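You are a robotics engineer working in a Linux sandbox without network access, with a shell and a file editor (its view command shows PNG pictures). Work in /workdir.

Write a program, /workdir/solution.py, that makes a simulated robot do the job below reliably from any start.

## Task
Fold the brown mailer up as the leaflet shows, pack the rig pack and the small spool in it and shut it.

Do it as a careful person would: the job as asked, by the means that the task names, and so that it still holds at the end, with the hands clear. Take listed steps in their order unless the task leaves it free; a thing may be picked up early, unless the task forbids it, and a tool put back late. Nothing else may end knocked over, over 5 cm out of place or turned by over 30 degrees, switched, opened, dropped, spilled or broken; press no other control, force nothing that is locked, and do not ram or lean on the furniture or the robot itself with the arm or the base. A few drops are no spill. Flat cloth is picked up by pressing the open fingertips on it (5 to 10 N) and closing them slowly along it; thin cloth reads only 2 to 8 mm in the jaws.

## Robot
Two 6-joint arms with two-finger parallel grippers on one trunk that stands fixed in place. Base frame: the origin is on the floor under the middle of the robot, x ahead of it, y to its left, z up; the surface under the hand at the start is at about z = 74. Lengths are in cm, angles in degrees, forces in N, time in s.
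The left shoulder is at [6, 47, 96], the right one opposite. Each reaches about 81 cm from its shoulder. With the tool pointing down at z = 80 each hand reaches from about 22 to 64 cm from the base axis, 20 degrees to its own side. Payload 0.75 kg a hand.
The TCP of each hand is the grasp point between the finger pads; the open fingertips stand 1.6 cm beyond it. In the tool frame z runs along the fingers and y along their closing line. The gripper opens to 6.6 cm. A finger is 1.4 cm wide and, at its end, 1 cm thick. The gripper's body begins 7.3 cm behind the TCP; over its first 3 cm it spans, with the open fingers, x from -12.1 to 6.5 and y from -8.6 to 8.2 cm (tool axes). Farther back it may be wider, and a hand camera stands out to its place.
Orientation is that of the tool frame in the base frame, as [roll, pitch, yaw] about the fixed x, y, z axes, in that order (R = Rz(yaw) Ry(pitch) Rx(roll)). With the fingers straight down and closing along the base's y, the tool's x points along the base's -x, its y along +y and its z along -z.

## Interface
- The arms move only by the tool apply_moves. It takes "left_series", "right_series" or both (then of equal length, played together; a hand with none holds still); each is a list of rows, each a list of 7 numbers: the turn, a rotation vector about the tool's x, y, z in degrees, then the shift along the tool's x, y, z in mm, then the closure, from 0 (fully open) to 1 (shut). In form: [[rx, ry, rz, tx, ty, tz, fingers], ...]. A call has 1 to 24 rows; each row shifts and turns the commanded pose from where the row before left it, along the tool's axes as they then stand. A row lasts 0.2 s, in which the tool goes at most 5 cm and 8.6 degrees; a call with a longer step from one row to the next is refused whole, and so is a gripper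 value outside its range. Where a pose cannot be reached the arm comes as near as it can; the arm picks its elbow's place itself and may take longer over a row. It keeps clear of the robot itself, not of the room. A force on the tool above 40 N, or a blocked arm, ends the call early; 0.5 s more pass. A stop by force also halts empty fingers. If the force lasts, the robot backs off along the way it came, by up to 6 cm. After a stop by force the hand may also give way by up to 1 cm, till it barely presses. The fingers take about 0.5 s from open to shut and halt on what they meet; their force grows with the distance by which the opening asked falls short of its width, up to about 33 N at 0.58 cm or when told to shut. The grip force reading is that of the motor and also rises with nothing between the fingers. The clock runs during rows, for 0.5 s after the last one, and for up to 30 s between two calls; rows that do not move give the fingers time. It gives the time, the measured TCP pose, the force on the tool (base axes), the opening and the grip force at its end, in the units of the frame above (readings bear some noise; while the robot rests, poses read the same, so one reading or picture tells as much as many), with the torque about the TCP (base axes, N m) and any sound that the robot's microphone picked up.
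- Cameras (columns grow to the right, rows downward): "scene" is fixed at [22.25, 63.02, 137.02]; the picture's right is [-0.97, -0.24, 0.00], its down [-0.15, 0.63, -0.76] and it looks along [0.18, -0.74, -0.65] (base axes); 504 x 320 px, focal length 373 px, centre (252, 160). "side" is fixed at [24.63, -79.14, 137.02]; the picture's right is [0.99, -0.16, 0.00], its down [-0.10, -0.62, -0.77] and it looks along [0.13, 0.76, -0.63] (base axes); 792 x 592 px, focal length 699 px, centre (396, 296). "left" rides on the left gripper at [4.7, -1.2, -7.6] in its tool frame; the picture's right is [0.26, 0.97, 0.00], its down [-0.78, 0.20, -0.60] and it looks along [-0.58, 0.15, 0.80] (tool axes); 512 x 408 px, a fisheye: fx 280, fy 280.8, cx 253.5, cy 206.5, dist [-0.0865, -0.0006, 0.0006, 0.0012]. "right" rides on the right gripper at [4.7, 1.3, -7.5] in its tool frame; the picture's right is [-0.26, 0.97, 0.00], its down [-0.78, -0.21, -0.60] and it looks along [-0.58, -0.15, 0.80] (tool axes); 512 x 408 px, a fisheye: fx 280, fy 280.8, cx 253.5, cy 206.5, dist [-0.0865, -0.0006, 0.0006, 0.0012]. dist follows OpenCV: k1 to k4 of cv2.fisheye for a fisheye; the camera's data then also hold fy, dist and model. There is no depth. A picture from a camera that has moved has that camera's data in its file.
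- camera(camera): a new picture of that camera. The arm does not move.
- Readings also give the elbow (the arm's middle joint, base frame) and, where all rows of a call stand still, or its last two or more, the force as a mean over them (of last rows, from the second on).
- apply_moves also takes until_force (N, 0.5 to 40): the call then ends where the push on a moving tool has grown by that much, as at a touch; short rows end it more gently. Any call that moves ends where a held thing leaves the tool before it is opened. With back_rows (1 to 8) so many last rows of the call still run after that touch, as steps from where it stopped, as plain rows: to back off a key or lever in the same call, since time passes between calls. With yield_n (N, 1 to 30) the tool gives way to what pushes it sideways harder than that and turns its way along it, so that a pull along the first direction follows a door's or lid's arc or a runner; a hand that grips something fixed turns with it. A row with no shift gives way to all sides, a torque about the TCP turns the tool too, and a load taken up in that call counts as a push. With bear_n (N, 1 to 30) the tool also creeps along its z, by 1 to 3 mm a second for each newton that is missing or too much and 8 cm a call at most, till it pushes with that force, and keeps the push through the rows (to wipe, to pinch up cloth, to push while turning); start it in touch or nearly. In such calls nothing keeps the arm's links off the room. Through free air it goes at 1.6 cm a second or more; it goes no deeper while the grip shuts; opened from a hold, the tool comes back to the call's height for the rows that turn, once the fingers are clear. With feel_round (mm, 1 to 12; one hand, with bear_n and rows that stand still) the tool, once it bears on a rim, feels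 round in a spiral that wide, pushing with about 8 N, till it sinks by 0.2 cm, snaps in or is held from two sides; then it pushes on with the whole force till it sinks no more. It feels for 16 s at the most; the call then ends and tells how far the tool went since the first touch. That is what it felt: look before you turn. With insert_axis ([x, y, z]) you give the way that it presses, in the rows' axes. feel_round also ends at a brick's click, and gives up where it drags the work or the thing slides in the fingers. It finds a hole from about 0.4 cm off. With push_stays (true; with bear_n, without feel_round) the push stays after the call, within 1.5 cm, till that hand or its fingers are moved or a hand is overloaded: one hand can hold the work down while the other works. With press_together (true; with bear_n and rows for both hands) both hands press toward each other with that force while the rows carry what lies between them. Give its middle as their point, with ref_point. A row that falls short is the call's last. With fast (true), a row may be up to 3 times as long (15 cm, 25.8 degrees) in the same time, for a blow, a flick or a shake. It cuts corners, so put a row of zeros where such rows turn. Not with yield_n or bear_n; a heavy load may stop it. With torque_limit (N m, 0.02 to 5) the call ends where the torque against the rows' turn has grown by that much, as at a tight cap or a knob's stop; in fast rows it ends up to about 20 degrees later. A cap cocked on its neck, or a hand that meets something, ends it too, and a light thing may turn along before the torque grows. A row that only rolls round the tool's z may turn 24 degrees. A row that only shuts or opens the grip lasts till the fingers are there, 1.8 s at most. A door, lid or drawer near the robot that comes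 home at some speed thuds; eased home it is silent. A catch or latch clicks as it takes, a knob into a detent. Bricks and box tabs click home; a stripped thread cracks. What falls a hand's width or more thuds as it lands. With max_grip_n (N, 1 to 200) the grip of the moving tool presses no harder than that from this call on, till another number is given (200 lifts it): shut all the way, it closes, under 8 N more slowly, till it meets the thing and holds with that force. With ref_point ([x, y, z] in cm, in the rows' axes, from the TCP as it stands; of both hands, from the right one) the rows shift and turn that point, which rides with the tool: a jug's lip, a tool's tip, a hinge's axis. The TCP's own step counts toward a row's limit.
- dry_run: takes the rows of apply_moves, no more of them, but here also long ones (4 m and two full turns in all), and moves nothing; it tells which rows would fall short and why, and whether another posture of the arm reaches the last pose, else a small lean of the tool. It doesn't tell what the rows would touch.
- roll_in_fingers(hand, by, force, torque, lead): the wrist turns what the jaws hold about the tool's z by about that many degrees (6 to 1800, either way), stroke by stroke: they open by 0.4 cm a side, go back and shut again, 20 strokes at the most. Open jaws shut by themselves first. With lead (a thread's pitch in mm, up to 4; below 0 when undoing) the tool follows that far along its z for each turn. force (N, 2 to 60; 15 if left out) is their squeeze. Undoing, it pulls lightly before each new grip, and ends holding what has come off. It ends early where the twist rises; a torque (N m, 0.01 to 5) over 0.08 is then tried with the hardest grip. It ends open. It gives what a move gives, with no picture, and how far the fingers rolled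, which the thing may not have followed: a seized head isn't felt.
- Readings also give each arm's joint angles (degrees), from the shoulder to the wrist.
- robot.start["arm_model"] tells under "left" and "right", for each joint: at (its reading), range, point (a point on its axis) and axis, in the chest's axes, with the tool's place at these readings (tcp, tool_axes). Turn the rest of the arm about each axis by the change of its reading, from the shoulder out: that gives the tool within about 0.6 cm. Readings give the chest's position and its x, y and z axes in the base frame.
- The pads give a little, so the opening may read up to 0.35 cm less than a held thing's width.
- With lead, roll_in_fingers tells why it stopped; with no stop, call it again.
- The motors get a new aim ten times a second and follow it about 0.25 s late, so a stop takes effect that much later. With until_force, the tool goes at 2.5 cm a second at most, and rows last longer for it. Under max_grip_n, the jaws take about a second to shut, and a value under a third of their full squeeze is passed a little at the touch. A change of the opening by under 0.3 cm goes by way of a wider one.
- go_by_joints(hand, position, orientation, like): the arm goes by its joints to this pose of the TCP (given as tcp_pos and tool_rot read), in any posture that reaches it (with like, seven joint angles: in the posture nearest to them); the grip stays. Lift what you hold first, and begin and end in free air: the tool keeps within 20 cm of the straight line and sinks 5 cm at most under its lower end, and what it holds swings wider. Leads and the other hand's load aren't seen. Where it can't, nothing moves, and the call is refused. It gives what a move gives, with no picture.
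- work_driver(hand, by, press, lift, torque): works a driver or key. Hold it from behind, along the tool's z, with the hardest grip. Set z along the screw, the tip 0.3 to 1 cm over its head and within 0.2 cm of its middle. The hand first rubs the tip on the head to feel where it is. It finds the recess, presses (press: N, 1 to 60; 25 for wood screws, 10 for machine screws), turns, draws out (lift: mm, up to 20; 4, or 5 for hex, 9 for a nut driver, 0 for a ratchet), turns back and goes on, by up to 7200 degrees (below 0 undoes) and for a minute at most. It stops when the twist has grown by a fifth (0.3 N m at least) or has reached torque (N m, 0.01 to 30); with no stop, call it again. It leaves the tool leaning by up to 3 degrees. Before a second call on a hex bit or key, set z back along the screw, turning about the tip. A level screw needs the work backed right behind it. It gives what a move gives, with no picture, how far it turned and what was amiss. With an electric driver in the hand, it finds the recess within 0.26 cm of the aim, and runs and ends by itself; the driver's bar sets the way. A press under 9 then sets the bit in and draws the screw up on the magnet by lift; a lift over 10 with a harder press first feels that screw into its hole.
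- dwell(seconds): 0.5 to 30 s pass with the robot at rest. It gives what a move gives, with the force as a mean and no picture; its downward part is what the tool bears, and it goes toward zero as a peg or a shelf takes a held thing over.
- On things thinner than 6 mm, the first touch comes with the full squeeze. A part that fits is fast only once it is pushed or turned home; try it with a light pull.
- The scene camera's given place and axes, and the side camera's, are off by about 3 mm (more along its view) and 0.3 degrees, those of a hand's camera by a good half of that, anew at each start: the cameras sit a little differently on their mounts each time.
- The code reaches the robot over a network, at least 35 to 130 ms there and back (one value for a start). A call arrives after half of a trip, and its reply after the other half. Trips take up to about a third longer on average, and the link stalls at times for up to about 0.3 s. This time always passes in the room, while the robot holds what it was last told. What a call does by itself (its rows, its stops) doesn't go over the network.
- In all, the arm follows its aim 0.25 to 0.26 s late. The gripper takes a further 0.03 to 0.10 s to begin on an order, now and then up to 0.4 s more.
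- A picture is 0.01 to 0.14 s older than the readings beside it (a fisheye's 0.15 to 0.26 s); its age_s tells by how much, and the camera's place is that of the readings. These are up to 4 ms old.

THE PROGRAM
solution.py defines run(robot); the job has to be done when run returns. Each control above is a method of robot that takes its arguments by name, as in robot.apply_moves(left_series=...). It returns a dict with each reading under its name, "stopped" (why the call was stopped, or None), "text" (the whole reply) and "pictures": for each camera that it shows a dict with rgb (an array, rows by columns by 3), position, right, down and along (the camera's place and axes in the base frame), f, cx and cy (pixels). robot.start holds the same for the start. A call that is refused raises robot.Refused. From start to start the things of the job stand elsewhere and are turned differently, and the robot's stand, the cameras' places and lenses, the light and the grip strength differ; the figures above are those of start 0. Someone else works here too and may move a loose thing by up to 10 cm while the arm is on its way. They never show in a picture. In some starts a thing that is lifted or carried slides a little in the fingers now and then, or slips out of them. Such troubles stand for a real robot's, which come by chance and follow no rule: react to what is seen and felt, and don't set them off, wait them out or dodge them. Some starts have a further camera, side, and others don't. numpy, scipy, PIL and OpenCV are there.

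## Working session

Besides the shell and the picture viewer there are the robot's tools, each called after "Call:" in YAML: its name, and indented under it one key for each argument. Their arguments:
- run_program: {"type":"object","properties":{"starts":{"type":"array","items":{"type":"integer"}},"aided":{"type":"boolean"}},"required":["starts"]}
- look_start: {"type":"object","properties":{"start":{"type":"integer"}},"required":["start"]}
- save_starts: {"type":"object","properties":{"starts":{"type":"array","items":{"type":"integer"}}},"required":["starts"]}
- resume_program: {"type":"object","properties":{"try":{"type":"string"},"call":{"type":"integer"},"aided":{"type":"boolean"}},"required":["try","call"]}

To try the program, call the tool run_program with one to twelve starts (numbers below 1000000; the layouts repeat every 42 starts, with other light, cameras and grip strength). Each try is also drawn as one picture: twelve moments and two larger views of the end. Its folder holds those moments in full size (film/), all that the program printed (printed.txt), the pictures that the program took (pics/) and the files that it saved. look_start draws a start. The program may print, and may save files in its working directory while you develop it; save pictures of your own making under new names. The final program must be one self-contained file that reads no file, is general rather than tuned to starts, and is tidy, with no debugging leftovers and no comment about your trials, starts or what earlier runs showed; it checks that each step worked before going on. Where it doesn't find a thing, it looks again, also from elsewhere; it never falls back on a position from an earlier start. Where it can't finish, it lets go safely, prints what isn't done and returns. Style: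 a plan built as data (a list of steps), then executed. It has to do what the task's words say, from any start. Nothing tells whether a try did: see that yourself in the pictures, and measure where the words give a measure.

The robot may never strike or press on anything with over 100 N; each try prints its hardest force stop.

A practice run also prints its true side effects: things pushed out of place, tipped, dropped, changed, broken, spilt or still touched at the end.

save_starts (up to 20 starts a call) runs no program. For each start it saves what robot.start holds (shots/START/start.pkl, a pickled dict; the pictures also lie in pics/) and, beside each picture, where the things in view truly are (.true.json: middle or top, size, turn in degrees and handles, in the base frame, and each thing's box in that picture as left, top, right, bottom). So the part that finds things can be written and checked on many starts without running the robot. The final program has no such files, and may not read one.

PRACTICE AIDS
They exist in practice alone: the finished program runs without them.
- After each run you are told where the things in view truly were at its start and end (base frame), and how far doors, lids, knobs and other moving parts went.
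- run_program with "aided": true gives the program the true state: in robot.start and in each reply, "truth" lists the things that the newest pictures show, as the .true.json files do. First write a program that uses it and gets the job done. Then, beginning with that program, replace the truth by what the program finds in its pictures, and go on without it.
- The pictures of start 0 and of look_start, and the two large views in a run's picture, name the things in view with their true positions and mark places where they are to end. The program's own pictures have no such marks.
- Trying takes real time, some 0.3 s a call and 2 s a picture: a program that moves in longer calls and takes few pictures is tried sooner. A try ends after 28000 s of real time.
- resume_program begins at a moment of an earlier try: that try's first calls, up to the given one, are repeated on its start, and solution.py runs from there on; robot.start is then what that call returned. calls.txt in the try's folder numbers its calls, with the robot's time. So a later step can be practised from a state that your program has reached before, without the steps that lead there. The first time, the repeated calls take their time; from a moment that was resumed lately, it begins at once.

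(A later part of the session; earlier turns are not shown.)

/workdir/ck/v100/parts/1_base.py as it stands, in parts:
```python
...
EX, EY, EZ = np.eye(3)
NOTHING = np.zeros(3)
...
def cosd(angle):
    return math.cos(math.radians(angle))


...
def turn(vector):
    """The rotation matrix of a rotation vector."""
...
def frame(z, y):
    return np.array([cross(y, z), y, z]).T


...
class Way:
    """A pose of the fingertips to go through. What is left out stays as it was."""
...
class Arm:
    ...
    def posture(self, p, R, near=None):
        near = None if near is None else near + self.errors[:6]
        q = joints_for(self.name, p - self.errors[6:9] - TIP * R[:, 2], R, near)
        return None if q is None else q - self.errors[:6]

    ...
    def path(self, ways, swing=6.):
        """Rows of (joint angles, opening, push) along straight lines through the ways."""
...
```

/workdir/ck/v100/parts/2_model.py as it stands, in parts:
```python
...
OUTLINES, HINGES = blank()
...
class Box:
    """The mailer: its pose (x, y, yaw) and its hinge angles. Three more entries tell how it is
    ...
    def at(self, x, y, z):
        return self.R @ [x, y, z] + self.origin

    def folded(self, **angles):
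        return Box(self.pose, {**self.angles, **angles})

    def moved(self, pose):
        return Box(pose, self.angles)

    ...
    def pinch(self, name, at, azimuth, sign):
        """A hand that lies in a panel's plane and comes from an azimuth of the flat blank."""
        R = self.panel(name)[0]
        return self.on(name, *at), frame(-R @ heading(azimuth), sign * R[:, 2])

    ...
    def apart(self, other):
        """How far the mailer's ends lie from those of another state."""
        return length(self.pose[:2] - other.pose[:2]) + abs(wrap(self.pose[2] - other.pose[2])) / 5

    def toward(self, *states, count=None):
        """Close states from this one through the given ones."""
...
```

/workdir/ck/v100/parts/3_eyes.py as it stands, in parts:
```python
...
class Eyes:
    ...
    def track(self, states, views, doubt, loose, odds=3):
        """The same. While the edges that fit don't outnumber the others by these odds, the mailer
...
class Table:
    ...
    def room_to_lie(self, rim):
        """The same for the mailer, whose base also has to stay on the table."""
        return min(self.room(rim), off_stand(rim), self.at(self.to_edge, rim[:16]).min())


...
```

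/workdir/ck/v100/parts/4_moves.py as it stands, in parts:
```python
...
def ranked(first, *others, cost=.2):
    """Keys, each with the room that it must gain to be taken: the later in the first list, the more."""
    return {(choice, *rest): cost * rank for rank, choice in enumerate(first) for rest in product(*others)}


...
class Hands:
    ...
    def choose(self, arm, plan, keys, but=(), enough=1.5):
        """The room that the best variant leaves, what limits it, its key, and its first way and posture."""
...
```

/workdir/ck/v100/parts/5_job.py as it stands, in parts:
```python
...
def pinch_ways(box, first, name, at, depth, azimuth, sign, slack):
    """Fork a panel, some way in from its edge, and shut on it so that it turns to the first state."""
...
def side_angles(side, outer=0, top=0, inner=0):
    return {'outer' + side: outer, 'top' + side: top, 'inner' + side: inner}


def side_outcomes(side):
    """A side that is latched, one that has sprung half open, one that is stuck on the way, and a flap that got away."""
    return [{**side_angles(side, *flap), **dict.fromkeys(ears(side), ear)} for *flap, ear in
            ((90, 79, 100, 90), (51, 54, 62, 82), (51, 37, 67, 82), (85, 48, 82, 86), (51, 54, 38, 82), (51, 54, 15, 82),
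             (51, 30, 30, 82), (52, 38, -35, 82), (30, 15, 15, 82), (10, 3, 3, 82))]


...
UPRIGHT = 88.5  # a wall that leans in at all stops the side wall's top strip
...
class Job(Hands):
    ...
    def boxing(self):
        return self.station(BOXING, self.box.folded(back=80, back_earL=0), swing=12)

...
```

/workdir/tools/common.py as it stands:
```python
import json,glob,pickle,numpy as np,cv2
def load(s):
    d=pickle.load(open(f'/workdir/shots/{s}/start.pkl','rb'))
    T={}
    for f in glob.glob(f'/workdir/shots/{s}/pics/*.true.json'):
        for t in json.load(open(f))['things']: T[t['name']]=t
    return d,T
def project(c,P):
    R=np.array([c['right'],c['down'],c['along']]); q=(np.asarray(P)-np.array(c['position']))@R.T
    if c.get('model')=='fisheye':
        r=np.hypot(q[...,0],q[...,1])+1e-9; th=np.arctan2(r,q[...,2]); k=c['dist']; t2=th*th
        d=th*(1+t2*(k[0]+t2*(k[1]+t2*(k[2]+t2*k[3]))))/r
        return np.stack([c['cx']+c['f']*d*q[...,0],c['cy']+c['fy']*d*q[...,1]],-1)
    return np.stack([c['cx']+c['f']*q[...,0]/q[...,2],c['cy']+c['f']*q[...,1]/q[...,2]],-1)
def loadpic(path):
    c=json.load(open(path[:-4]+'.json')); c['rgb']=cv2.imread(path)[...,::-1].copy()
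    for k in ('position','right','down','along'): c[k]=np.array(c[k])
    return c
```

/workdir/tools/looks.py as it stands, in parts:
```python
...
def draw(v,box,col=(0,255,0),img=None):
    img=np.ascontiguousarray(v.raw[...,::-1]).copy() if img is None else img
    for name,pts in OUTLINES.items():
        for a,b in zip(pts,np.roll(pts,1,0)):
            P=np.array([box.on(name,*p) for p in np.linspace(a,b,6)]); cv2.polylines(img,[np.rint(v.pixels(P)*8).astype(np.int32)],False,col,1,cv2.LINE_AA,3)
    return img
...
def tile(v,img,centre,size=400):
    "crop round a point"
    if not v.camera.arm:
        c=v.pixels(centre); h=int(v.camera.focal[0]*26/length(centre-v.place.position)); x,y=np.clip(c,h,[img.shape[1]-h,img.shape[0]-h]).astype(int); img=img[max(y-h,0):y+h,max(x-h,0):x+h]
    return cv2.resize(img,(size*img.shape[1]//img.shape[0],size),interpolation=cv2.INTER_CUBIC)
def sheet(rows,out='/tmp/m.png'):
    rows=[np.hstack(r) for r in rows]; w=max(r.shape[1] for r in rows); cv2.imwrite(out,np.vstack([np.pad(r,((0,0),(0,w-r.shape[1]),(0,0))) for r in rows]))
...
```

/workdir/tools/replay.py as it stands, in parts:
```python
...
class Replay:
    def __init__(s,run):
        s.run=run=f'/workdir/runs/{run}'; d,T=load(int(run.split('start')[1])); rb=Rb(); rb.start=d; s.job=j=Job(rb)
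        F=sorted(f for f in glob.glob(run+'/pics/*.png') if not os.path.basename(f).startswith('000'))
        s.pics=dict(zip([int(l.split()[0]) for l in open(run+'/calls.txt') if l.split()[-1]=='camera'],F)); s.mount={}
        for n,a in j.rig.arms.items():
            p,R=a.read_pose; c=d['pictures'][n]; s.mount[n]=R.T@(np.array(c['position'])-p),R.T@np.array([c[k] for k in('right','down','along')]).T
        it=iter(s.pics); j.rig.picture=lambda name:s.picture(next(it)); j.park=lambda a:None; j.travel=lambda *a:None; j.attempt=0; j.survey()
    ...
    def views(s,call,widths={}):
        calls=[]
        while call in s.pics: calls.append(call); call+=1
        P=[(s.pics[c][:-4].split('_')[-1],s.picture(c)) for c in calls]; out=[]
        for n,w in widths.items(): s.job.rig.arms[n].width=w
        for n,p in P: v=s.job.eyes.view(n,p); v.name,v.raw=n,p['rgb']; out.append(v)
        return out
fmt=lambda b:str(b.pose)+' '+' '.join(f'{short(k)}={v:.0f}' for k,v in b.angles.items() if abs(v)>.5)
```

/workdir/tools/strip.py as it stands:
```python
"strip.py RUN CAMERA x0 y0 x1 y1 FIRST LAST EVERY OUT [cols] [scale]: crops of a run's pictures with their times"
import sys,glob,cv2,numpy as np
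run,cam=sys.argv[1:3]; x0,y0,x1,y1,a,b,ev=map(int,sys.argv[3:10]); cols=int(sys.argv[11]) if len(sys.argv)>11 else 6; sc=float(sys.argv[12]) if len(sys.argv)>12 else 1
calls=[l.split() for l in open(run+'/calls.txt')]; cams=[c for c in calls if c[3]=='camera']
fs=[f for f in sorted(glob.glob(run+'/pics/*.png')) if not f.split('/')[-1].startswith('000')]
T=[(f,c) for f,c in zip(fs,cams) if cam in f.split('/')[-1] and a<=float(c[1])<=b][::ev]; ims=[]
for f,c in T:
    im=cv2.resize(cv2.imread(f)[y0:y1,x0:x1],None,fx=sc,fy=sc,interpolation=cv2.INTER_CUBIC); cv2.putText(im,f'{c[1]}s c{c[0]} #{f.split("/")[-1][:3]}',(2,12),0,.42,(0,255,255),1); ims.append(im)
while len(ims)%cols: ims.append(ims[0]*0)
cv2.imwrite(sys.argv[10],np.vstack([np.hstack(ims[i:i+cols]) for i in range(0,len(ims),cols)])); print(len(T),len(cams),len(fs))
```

View /workdir/view/a.png

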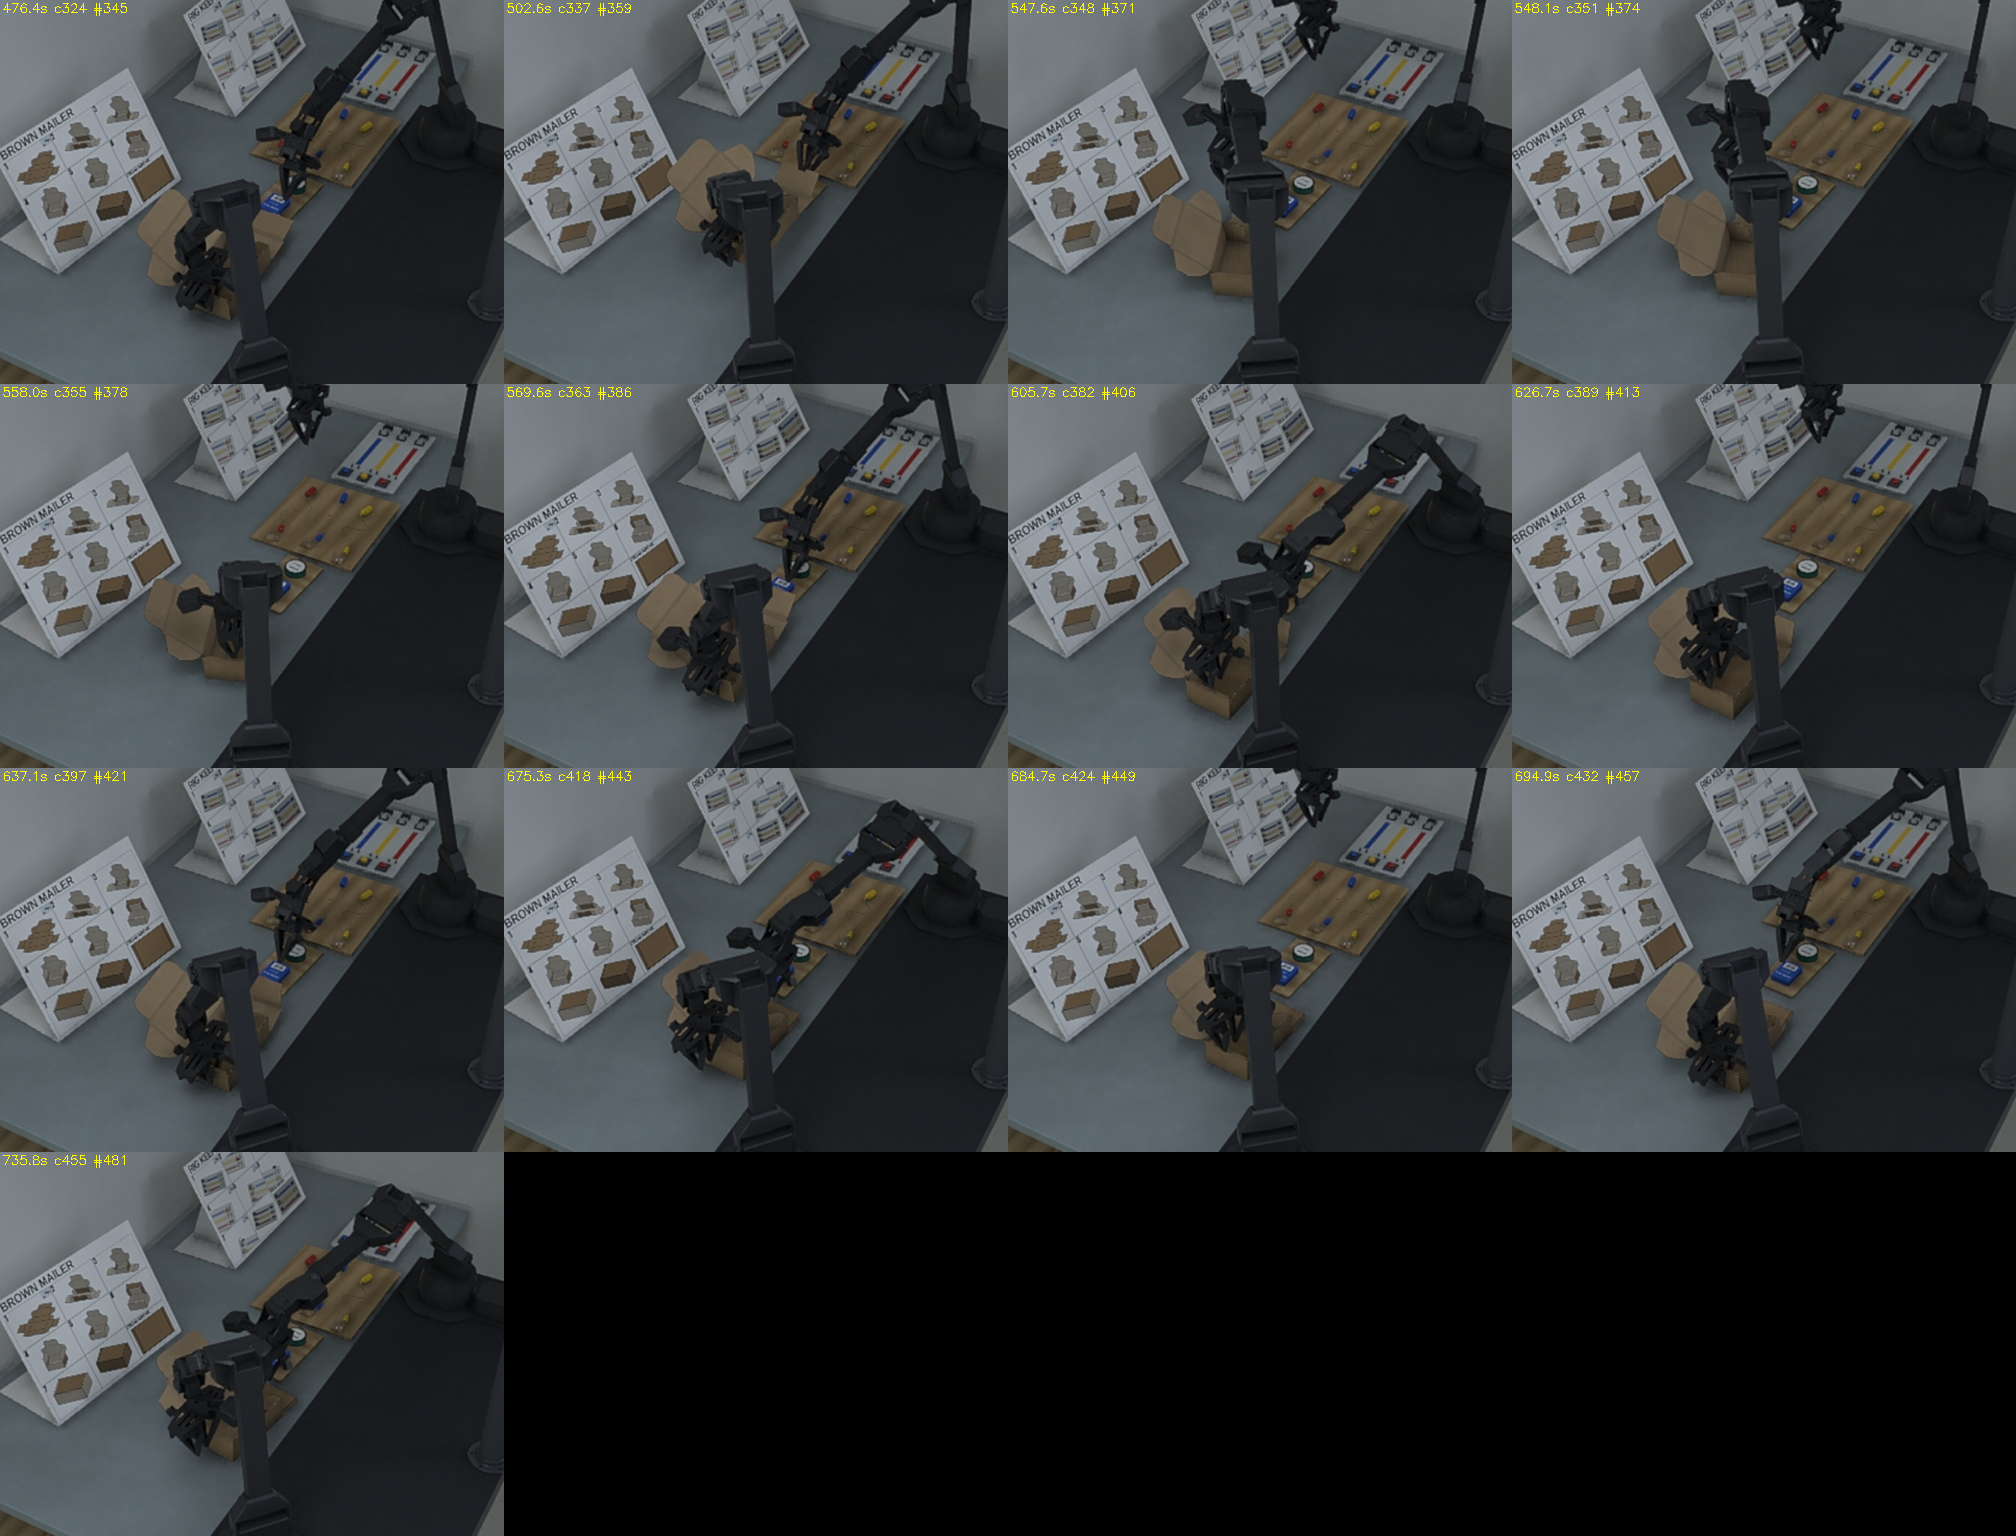

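View /workdir/view/b.png

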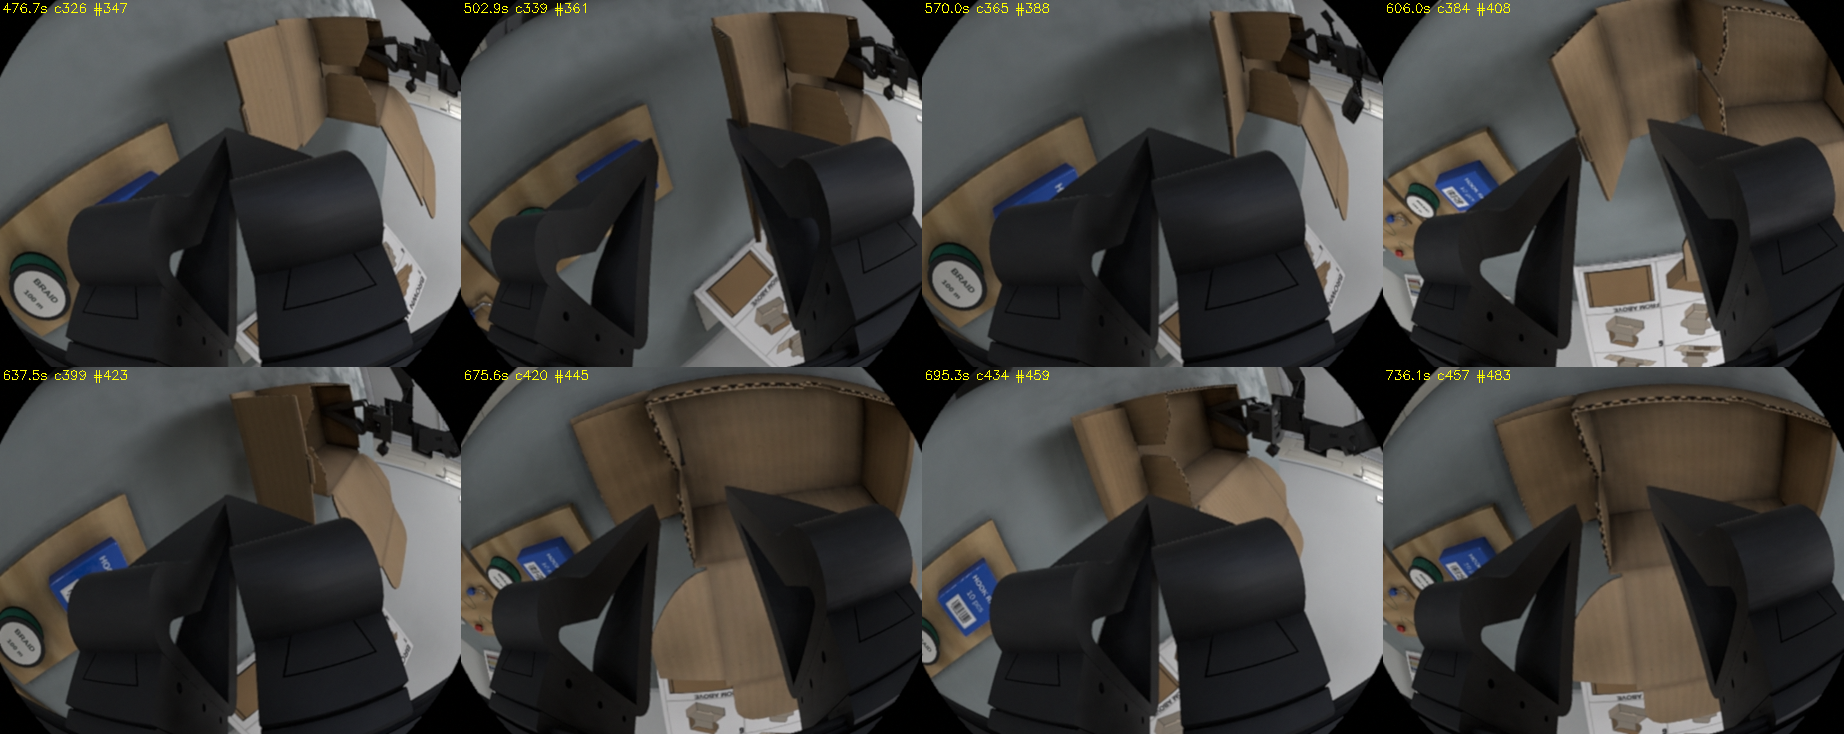

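```bash
cd /workdir; export OMP_NUM_THREADS=1
cat > /tmp/r141.py <<'E'
import sys; sys.path[:0]=['/workdir','/workdir/tools']
from replay import *
import time
np.set_printoptions(precision=1,suppress=True,linewidth=200)
r=Replay('101_start141'); j=r.job
j.box=Box((37.5,15.6,-86),dict(front=83,back=75,back_earL=2,front_earL=-14,front_earR=-14))
print('boxing',j.boxing(), j.box.apart(j.box.moved(j.boxing())))
j.left.want=j.left.q=j.left.posture(np.array([41,40,102.]),frame(-EZ,EY))
j.right.want=j.right.q=j.right.posture(np.array([41,-40,102.]),frame(-EZ,EY))
def room(pose,slopes=(26,30,33,36)):
    j.box=j.box.moved(pose); name,at='back',(7.2,8.6)
    def plan(first,key,sign):
        azimuth,depth=key
        start=j.box; states=[start]+start.toward(start.folded(back=UPRIGHT))
        return (*pinch_ways(j.box,start,name,np.array(at),depth,azimuth,sign,1.5),[Way(*state.pinch(name,at,azimuth,sign),box=state) for state in states[::3]+states[-1:]])
    c=j.choose(j.right,plan,ranked((0,),[(s,6/cosd(s)) for s in slopes],(1,-1),cost=.1),['back','back_earR','lid','wingR'])
    return '%5.1f %s %s'%(c[0],c[1][4:7],c[2] and c[2][1][0])
for slopes in((26,30,33,36),(26,30,33,36,40,44,48)):
  for yaw in(-86,-90,-94,-98,-102):
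    print(yaw,[room((x,y,yaw),slopes) for x,y in((37.5,15.6),(35,17),(35,13),(39,20),(33,20))])
rim=j.box.folded(back=80,back_earL=0).moved(NOTHING).rim()
for yaw in(-94,-98,-102,-106):
    print(yaw,[[ '%.1f'%j.table.room_to_lie(rim@turn(EZ*yaw).T+[x,y,0]) for x in(33,35,37,39)] for y in (14,17,20)])
E
cat > /tmp/r151.py <<'E'
import sys; sys.path[:0]=['/workdir','/workdir/tools']
from replay import *
import time, pickle
np.set_printoptions(precision=1,suppress=True,linewidth=200)
r=Replay('101_start151'); e=r.job.eyes
settled={**side_outcomes('L')[0], **side_angles('L',90,91,88)}
base=Box((32,13,-90),dict(front=86,back=86,lid=-46,wingR=22,back_earR=82,front_earR=82,tip=10,outerR=0,**settled))
rows=[]; out={}
def look(call,box,others,widths,odds=3):
    V=r.views(call,widths); box=box.folded(**settled)
    oth=[box.folded(**a) for a in others if max(abs(box[n]-a[n]) for n in a)>7]
    doubt={'x':1,'y':1,'yaw':3,**{n:3 for n in HINGES if box[n]},**{n:8 for a in others for n in a}}
    t=time.time(); f=e.track([box]+oth,V,doubt,[n for n in HINGES if n not in settled],odds)
    print(call,fmt(f.box),'score %.0f'%f.score,f.right,f.wrong,f.likely,'%.1fs'%(time.time()-t),flush=True)
    rows.append([tile(v,draw(v,f.box),f.box.at(0,0,4),360) for v in V]); out[call]=f.box.pose,f.box.angles
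    return f.box
W=dict(left=1.,right=0)
b=look(323,base,[],W)
b=look(347,b.folded(tip=0,outerR=30,topR=15,innerR=15).moved((31,9.5,-92)),side_outcomes('R'),dict(left=6.6,right=3),6)
b=look(354,b,[],dict(left=3.4))
b=look(362,b.folded(tip=10),[],W)
b=look(381,b.folded(tip=0,**side_outcomes('R')[0]).moved((31,9.5,-92)),side_outcomes('R'),dict(left=3,right=3))
b=look(388,b,[],dict(left=3.4))
b=look(396,b.folded(tip=10),[],W)
b=look(417,b.folded(tip=0,**side_outcomes('R')[0]).moved((31,9.5,-92)),side_outcomes('R'),dict(left=3,right=3))
pickle.dump(out,open('/tmp/s151.pkl','wb'))
sheet([rows[i] for i in(3,4,6,7)],'view/a.png')
E
(timeout 170 python /tmp/r141.py > /tmp/o141.txt 2>&1 &) ; timeout 170 python /tmp/r151.py; cat /tmp/o141.txt
```

```text
323 [ 31.9  12.8 -90.4] front=89 back=86 lid=-47 beL=86 beR=83 feL=90 feR=82 oL=94 tL=89 iL=87 wR=19 tip=10 score 369 328.0 45.0 True 0.2s
347 [ 34.5   6.4 -68.2] front=90 back=83 lid=-50 beL=88 beR=90 feL=90 feR=86 oL=91 oR=15 tL=93 tR=1 iL=88 iR=3 wR=18 score 1181 777.0 83.0 True 22.5s
354 [ 34.5   6.4 -68.4] front=89 back=83 lid=-50 beL=88 beR=89 feL=90 feR=86 oL=90 oR=15 tL=91 tR=1 iL=88 iR=3 wR=17 score 351 269.0 55.0 True 0.3s
362 [ 31.9  12.6 -90.4] front=92 back=80 lid=-46 beL=90 beR=89 feL=90 feR=85 oL=90 oR=18 tL=90 tR=2 iL=87 iR=5 wR=22 tip=10 score 225 304.0 68.0 True 1.4s
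381 [ 31.5  16.4 -93.1] front=89 back=83 lid=-45 beL=89 beR=89 feL=89 feR=87 oL=91 oR=19 tL=91 tR=26 iL=88 iR=28 wR=20 score 560 399.0 20.0 True 10.4s
388 [ 31.5  16.4 -93.1] front=89 back=83 lid=-45 beL=92 beR=89 feL=90 feR=90 oL=90 oR=18 tL=92 tR=27 iL=88 iR=28 wR=20 score 450 311.0 11.0 True 0.2s
396 [ 32.1  13.  -90.3] front=90 back=83 lid=-46 beL=88 beR=88 feL=90 feR=89 oL=91 oR=16 tL=89 tR=26 iL=87 iR=31 wR=17 tip=10 score 453 349.0 36.0 True 1.2s
417 [ 31.2   8.8 -95. ] front=91 back=84 lid=-46 beL=89 beR=90 feL=90 feR=94 oL=91 oR=34 tL=89 tR=76 iL=86 iR=53 wR=17 score 315 261.0 60.0 True 2.2s
boxing [ 36.  17. -98.] 4.45182845286832
-86 ['-99.0 joi None', '  0.3 joi 30', '  1.5 joi 36', '-99.0 joi None', '-99.0 joi None']
-90 ['  0.7 joi 30', '  1.1 joi 33', '  1.5 joi 36', '-99.0 joi None', '  0.7 joi 30']
-94 ['  1.5 joi 33', '  1.5 joi 36', '  1.3 thi 36', '-99.0 joi None', '  1.4 joi 33']
-98 ['  1.5 joi 36', '  1.5 joi 36', '  1.5 joi 36', '  0.3 joi 30', '  1.5 joi 36']
-102 ['  1.5 joi 36', '  1.5 joi 30', '  1.5 joi 36', '  1.0 joi 30', '  1.5 joi 30']
-86 ['-99.0 joi None', '  0.3 joi 30', '  1.5 joi 36', '-99.0 joi None', '-99.0 joi None']
-90 ['  0.7 joi 30', '  1.1 joi 33', '  1.5 joi 36', '-99.0 joi None', '  0.7 joi 30']
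-94 ['  1.5 joi 33', '  1.5 joi 36', '  1.3 thi 36', '-99.0 joi None', '  1.4 joi 33']
-98 ['  1.5 joi 36', '  1.5 joi 36', '  1.5 joi 36', '  0.3 joi 30', '  1.5 joi 44']
-102 ['  1.5 joi 36', '  1.5 joi 48', '  1.5 joi 36', '  1.0 joi 30', '  1.5 joi 48']
-94 [['0.0', '1.5', '2.3', '1.3'], ['0.0', '1.0', '3.0', '4.1'], ['0.0', '1.1', '3.0', '5.0']]
-98 [['0.0', '1.0', '2.7', '1.6'], ['0.0', '0.5', '2.5', '4.2'], ['0.0', '1.0', '2.7', '4.6']]
-102 [['0.0', '0.5', '2.1', '2.4'], ['0.0', '0.0', '2.0', '4.0'], ['0.0', '0.7', '2.5', '4.3']]
-106 [['0.0', '0.0', '1.5', '3.3'], ['0.0', '0.0', '1.5', '3.5'], ['0.0', '0.5', '2.2', '4.0']]
```

```bash
cd /workdir; awk '$2>=590' runs/101_start142/calls.txt | cut -c1-100; python tools/strip.py runs/101_start142 right 0 0 512 408 585 760 1 view/b.png 4 .9; ls runs/101_start142/pics | tail -12; grep -n "class Item" -A75 parts/3_eyes.py | head -120
```

```text
388 592.8 s apply_moves
389 592.9 s camera
390 593.0 s camera
391 593.1 s camera
392 593.2 s camera
393 602.2 s apply_moves
394 602.3 s camera
395 602.4 s camera
396 607.9 s apply_moves
397 608.0 s camera
398 608.1 s camera
399 608.2 s camera
400 608.4 s camera
401 608.4 s camera
402 608.5 s camera
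403 608.9 s camera
404 609.0 s camera
405 609.0 s camera
406 613.2 s apply_moves
407 613.2 s camera
408 613.4 s camera
409 613.5 s camera
410 613.7 s camera
411 614.2 s camera
412 614.4 s camera
413 614.5 s camera
414 614.6 s camera
415 615.1 s camera
416 615.2 s camera
417 615.3 s camera
418 615.4 s camera
419 615.8 s camera
420 615.9 s camera
421 616.0 s camera
422 616.2 s camera
423 616.5 s camera
424 616.7 s camera
425 616.8 s camera
426 617.0 s camera
427 617.5 s camera
428 617.7 s camera
429 617.8 s camera
430 617.9 s camera
431 618.5 s camera
432 618.7 s camera
433 618.8 s camera
434 618.9 s camera
435 622.0 s apply_moves
19 255 255
452_side.json
452_side.png
453_right.json
453_right.png
454_right.json
454_right.png
455_scene.json
455_scene.png
456_side.json
456_side.png
457_right.json
457_right.png
470:class Item:
471-    """A thing to pack. It is told by a patch: the pack's blue body, the spool's white label."""
472-    name: str
473-    width: float
474-    round: bool
475-    play: float     # how far the patch's outline may stray
476-    slot: float     # its place along the mailer
477-
478-    def corners(self, place):
479-        patch = 2.25 * AROUND + THICK / 2 * EZ if self.round else list(product((-2.5, 2.5), (-3.25, 3.25), (-.85, .85)))
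480-        return patch @ turn(EZ * place[3]).T + place[:3]
481-
482-    def patches(self, view):
483-        masks = [(view.light > level) & (abs(view.brown) < .07) for level in (-.5, -.15, .2)] if self.round else [view.brown < -.13]
484-        for mask in masks:
485-            for contour in cv2.findContours(mask.astype(np.uint8), cv2.RETR_LIST, cv2.CHAIN_APPROX_NONE)[0]:
486-                if 25 < len(contour) < 900 and cv2.contourArea(contour, True) < 0:
487-                    yield view.camera.rays_at(contour[:, 0].astype(float)) @ view.place.axes.T
488-
489-    def match(self, view, rays, level):
490-        """The share of a patch's outline that the item explains if it lies on this level, and its place then."""
491-        flat = lambda toward: view.landing(toward, level + THICK)
492-        outline, place = flat(rays), lambda x: np.array([x[0], x[1], level + THICK / 2, x[2]])
493-        area = lambda points: cv2.contourArea(cv2.convexHull(points[:, :2].astype(np.float32)))
494-        shape = lambda x: flat(self.corners(place(x)) - view.place.position)
495-        pixel = length(outline[0] - view.place.position) / view.camera.focal[0]
496-        middle, reach = outline.mean(0)[:2], (outline @ AROUND.T).max(0) + pixel * (.4 if self.round else 1.5)
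497-        if length(middle - [42, -8]) > 45 or not .45 < area(outline) / area(shape([*middle, 0])) < 1.3:
498-            return 0, None
499-        middle += (reach - (shape([*middle, 0]) @ AROUND.T).max(0)) @ AROUND[:, :2] * 2 / len(AROUND)
500-        misses = lambda x: np.r_[(shape(x) @ AROUND.T).max(0) + x[3] - reach, x[3]]
501-        best = min((least_squares(misses, [*middle, yaw, 0], loss='cauchy', f_scale=.12, x_scale=[1, 1, 15, 1], ftol=1e-4)
502-                    for yaw in ((0,) if self.round else (0, 45, 90, 135))), key=lambda result: result.cost)
503-        found, fitting = place(best.x), abs(best.fun[:-1]) < self.play + .6 * pixel
504-        if self.round:
505-            ring = lambda image, radius: ndimage.map_coordinates(
506-                image, view.pixels(found[:3] + THICK / 2 * EZ + radius * AROUND).T[::-1], order=1)
507-            fitting &= (np.median(ring(view.light, 1.8)) - ring(view.light, 2.5) > .35) & (ring(view.brown, 2.5) > -.13)
508-        return fitting.mean() * (best.fun.min() > -3.2 * self.play - pixel), found
509-
510-    def spot(self, view, level=None):
511-        """The item's middle and yaw, or None. With no level given, it lies on a board or on the table."""
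512-        matches = [(*self.match(view, rays, level or TABLE + BOARD), rays) for rays in self.patches(view)]
513-        share, place, rays = max(matches, key=lambda match: match[0], default=(0, None, None))
514-        if share < .55:
515-            return None
516-        on_board = view.coarse_at(view.evidence, place[:3] - THICK / 2 * EZ + 4.3 * AROUND).sum() > 0
517-        return place if level or on_board else self.match(view, rays, TABLE)[1]
518-
519-
520-PACK, SPOOL = Item('rig pack', 5., False, .16, -1.9), Item('small spool', 5.4, True, .08, 3.7)
521-
522-
```

```bash
cd /workdir; python - <<'E'
import cv2,glob,numpy as np
run='runs/101_start142'
calls=[l.split() for l in open(run+'/calls.txt')]; cams=[c for c in calls if c[3]=='camera']
fs=[f for f in sorted(glob.glob(run+'/pics/*.png')) if not f.split('/')[-1].startswith('000')]
ims=[]
for f,c in zip(fs,cams):
    if int(c[0]) in (394,395,397,398,399,405,410):
        im=cv2.imread(f); im=cv2.resize(im,(640,int(640*im.shape[0]/im.shape[1]))); t=np.zeros((512,640,3),np.uint8); t[:im.shape[0]]=im[:512]; cv2.putText(t,c[0]+f[-14:],(2,14),0,.5,(0,255,255),1); ims.append(t)
ims=ims[:6]
cv2.imwrite('view/b.png',np.vstack([np.hstack(ims[:3]),np.hstack(ims[3:])]))
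E
cat shots/142/pics/000_side.true.json | head -c 2500
```

```text
{"time_s": 0.0, "things": [{"name": "brown mailer", "centre": [36.7, 28.5, 74.1], "size": [17.6, 10.3, 0.3], "yaw": -79.0, "tilt": 0, "foot_top_z": [74.0, 74.3], "box": [373, 344, 459, 435]}, {"name": "rig pack", "centre": [59.1, -5.6, 75.7], "size": [5.0, 6.5, 1.7], "yaw": -150.0, "tilt": 0, "foot_top_z": [74.9, 76.6], "box": [353, 223, 383, 243]}, {"name": "brown mailer inside", "top": [37.1, 28.6, 74.3], "size": [13.2, 7.6], "yaw": -79.0}, {"name": "small spool", "centre": [54.4, 2.5, 75.7], "size": [5.4, 5.4, 1.7], "yaw": -150.0, "tilt": 0, "foot_top_z": [74.9, 76.6], "box": [360, 246, 390, 272]}, {"name": "rig keeper", "centre": [41.0, -73.0, 75.3], "size": [33.0, 18.0, 2.7], "yaw": -90.0, "tilt": 0, "foot_top_z": [74.0, 76.7], "box": [489, 70, 593, 139]}, {"name": "blue lead weight", "centre": [42.0, -47.2, 75.7], "size": [4.5, 1.8, 1.6], "yaw": -80.0, "tilt": 0, "foot_top_z": [74.9, 76.5]}, {"name": "yellow lead weight", "centre": [34.6, -44.7, 75.7], "size": [4.5, 1.8, 1.6], "yaw": -104.0, "tilt": 0, "foot_top_z": [74.9, 76.5]}, {"name": "red lead weight", "centre": [51.0, -45.7, 75.7], "size": [4.5, 1.8, 1.6], "yaw": -95.0, "tilt": 0, "foot_top_z": [74.9, 76.5]}, {"name": "brown mailer left back ear", "centre": [42.3, 40.6, 74.1], "handles": [[41.6, 42.2, 74.1]], "moves": "turns", "axis": [0.98, 0.19, 0.0], "pivot": [43.0, 38.4, 74.1], "now": 0.0, "shut_open": [90.0, 0.0], "box": [334, 419, 372, 449]}, {"name": "blue rig braid", "centre": [42.0, -37.8, 75.0], "corners": [[39.9, -30.8, 75.6], [41.6, -45.0, 75.7], [41.6, -45.0, 75.7], [39.9, -30.8, 75.6]], "top_z": 75.7}, {"name": "rig parts board", "centre": [42.0, -37.5, 74.7], "size": [32.0, 28.0, 1.5], "yaw": -90.0, "tilt": 0, "foot_top_z": [74.0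, 75.5], "box": [413, 162, 559, 226]}, {"name": "brown mailer left wall top", "centre": [33.8, 43.2, 74.1], "moves": "turns", "axis": [0.98, 0.19, 0.0], "pivot": [33.8, 42.9, 74.1], "now": -0.0, "shut_open": [90.0, 0.0], "box": [367, 457, 438, 469]}, {"name": "brown mailer left outer wall", "centre": [34.4, 40.0, 74.1], "moves": "turns", "axis": [0.98, 0.19, 0.0], "pivot": [35.0, 37.2, 74.1], "now": -0.0, "shut_open": [90.0, 0.0], "box": [364, 425, 445, 468]}, {"name": "brown mailer left lid wing", "centre": [50.4, 41.2, 74.1], "handles": [[51.1, 43.4, 74.1]], "moves": "turns", "axis": [0.98, 0.19, 0.0], "pivot": [50.7, 39.1, 74.1], "now": 0.0, "shut_open": [90.0, 0.0], "box": [274, 407, 334, 437]}, {"name": "brown mailer left inner wall", "centre": [33.
```

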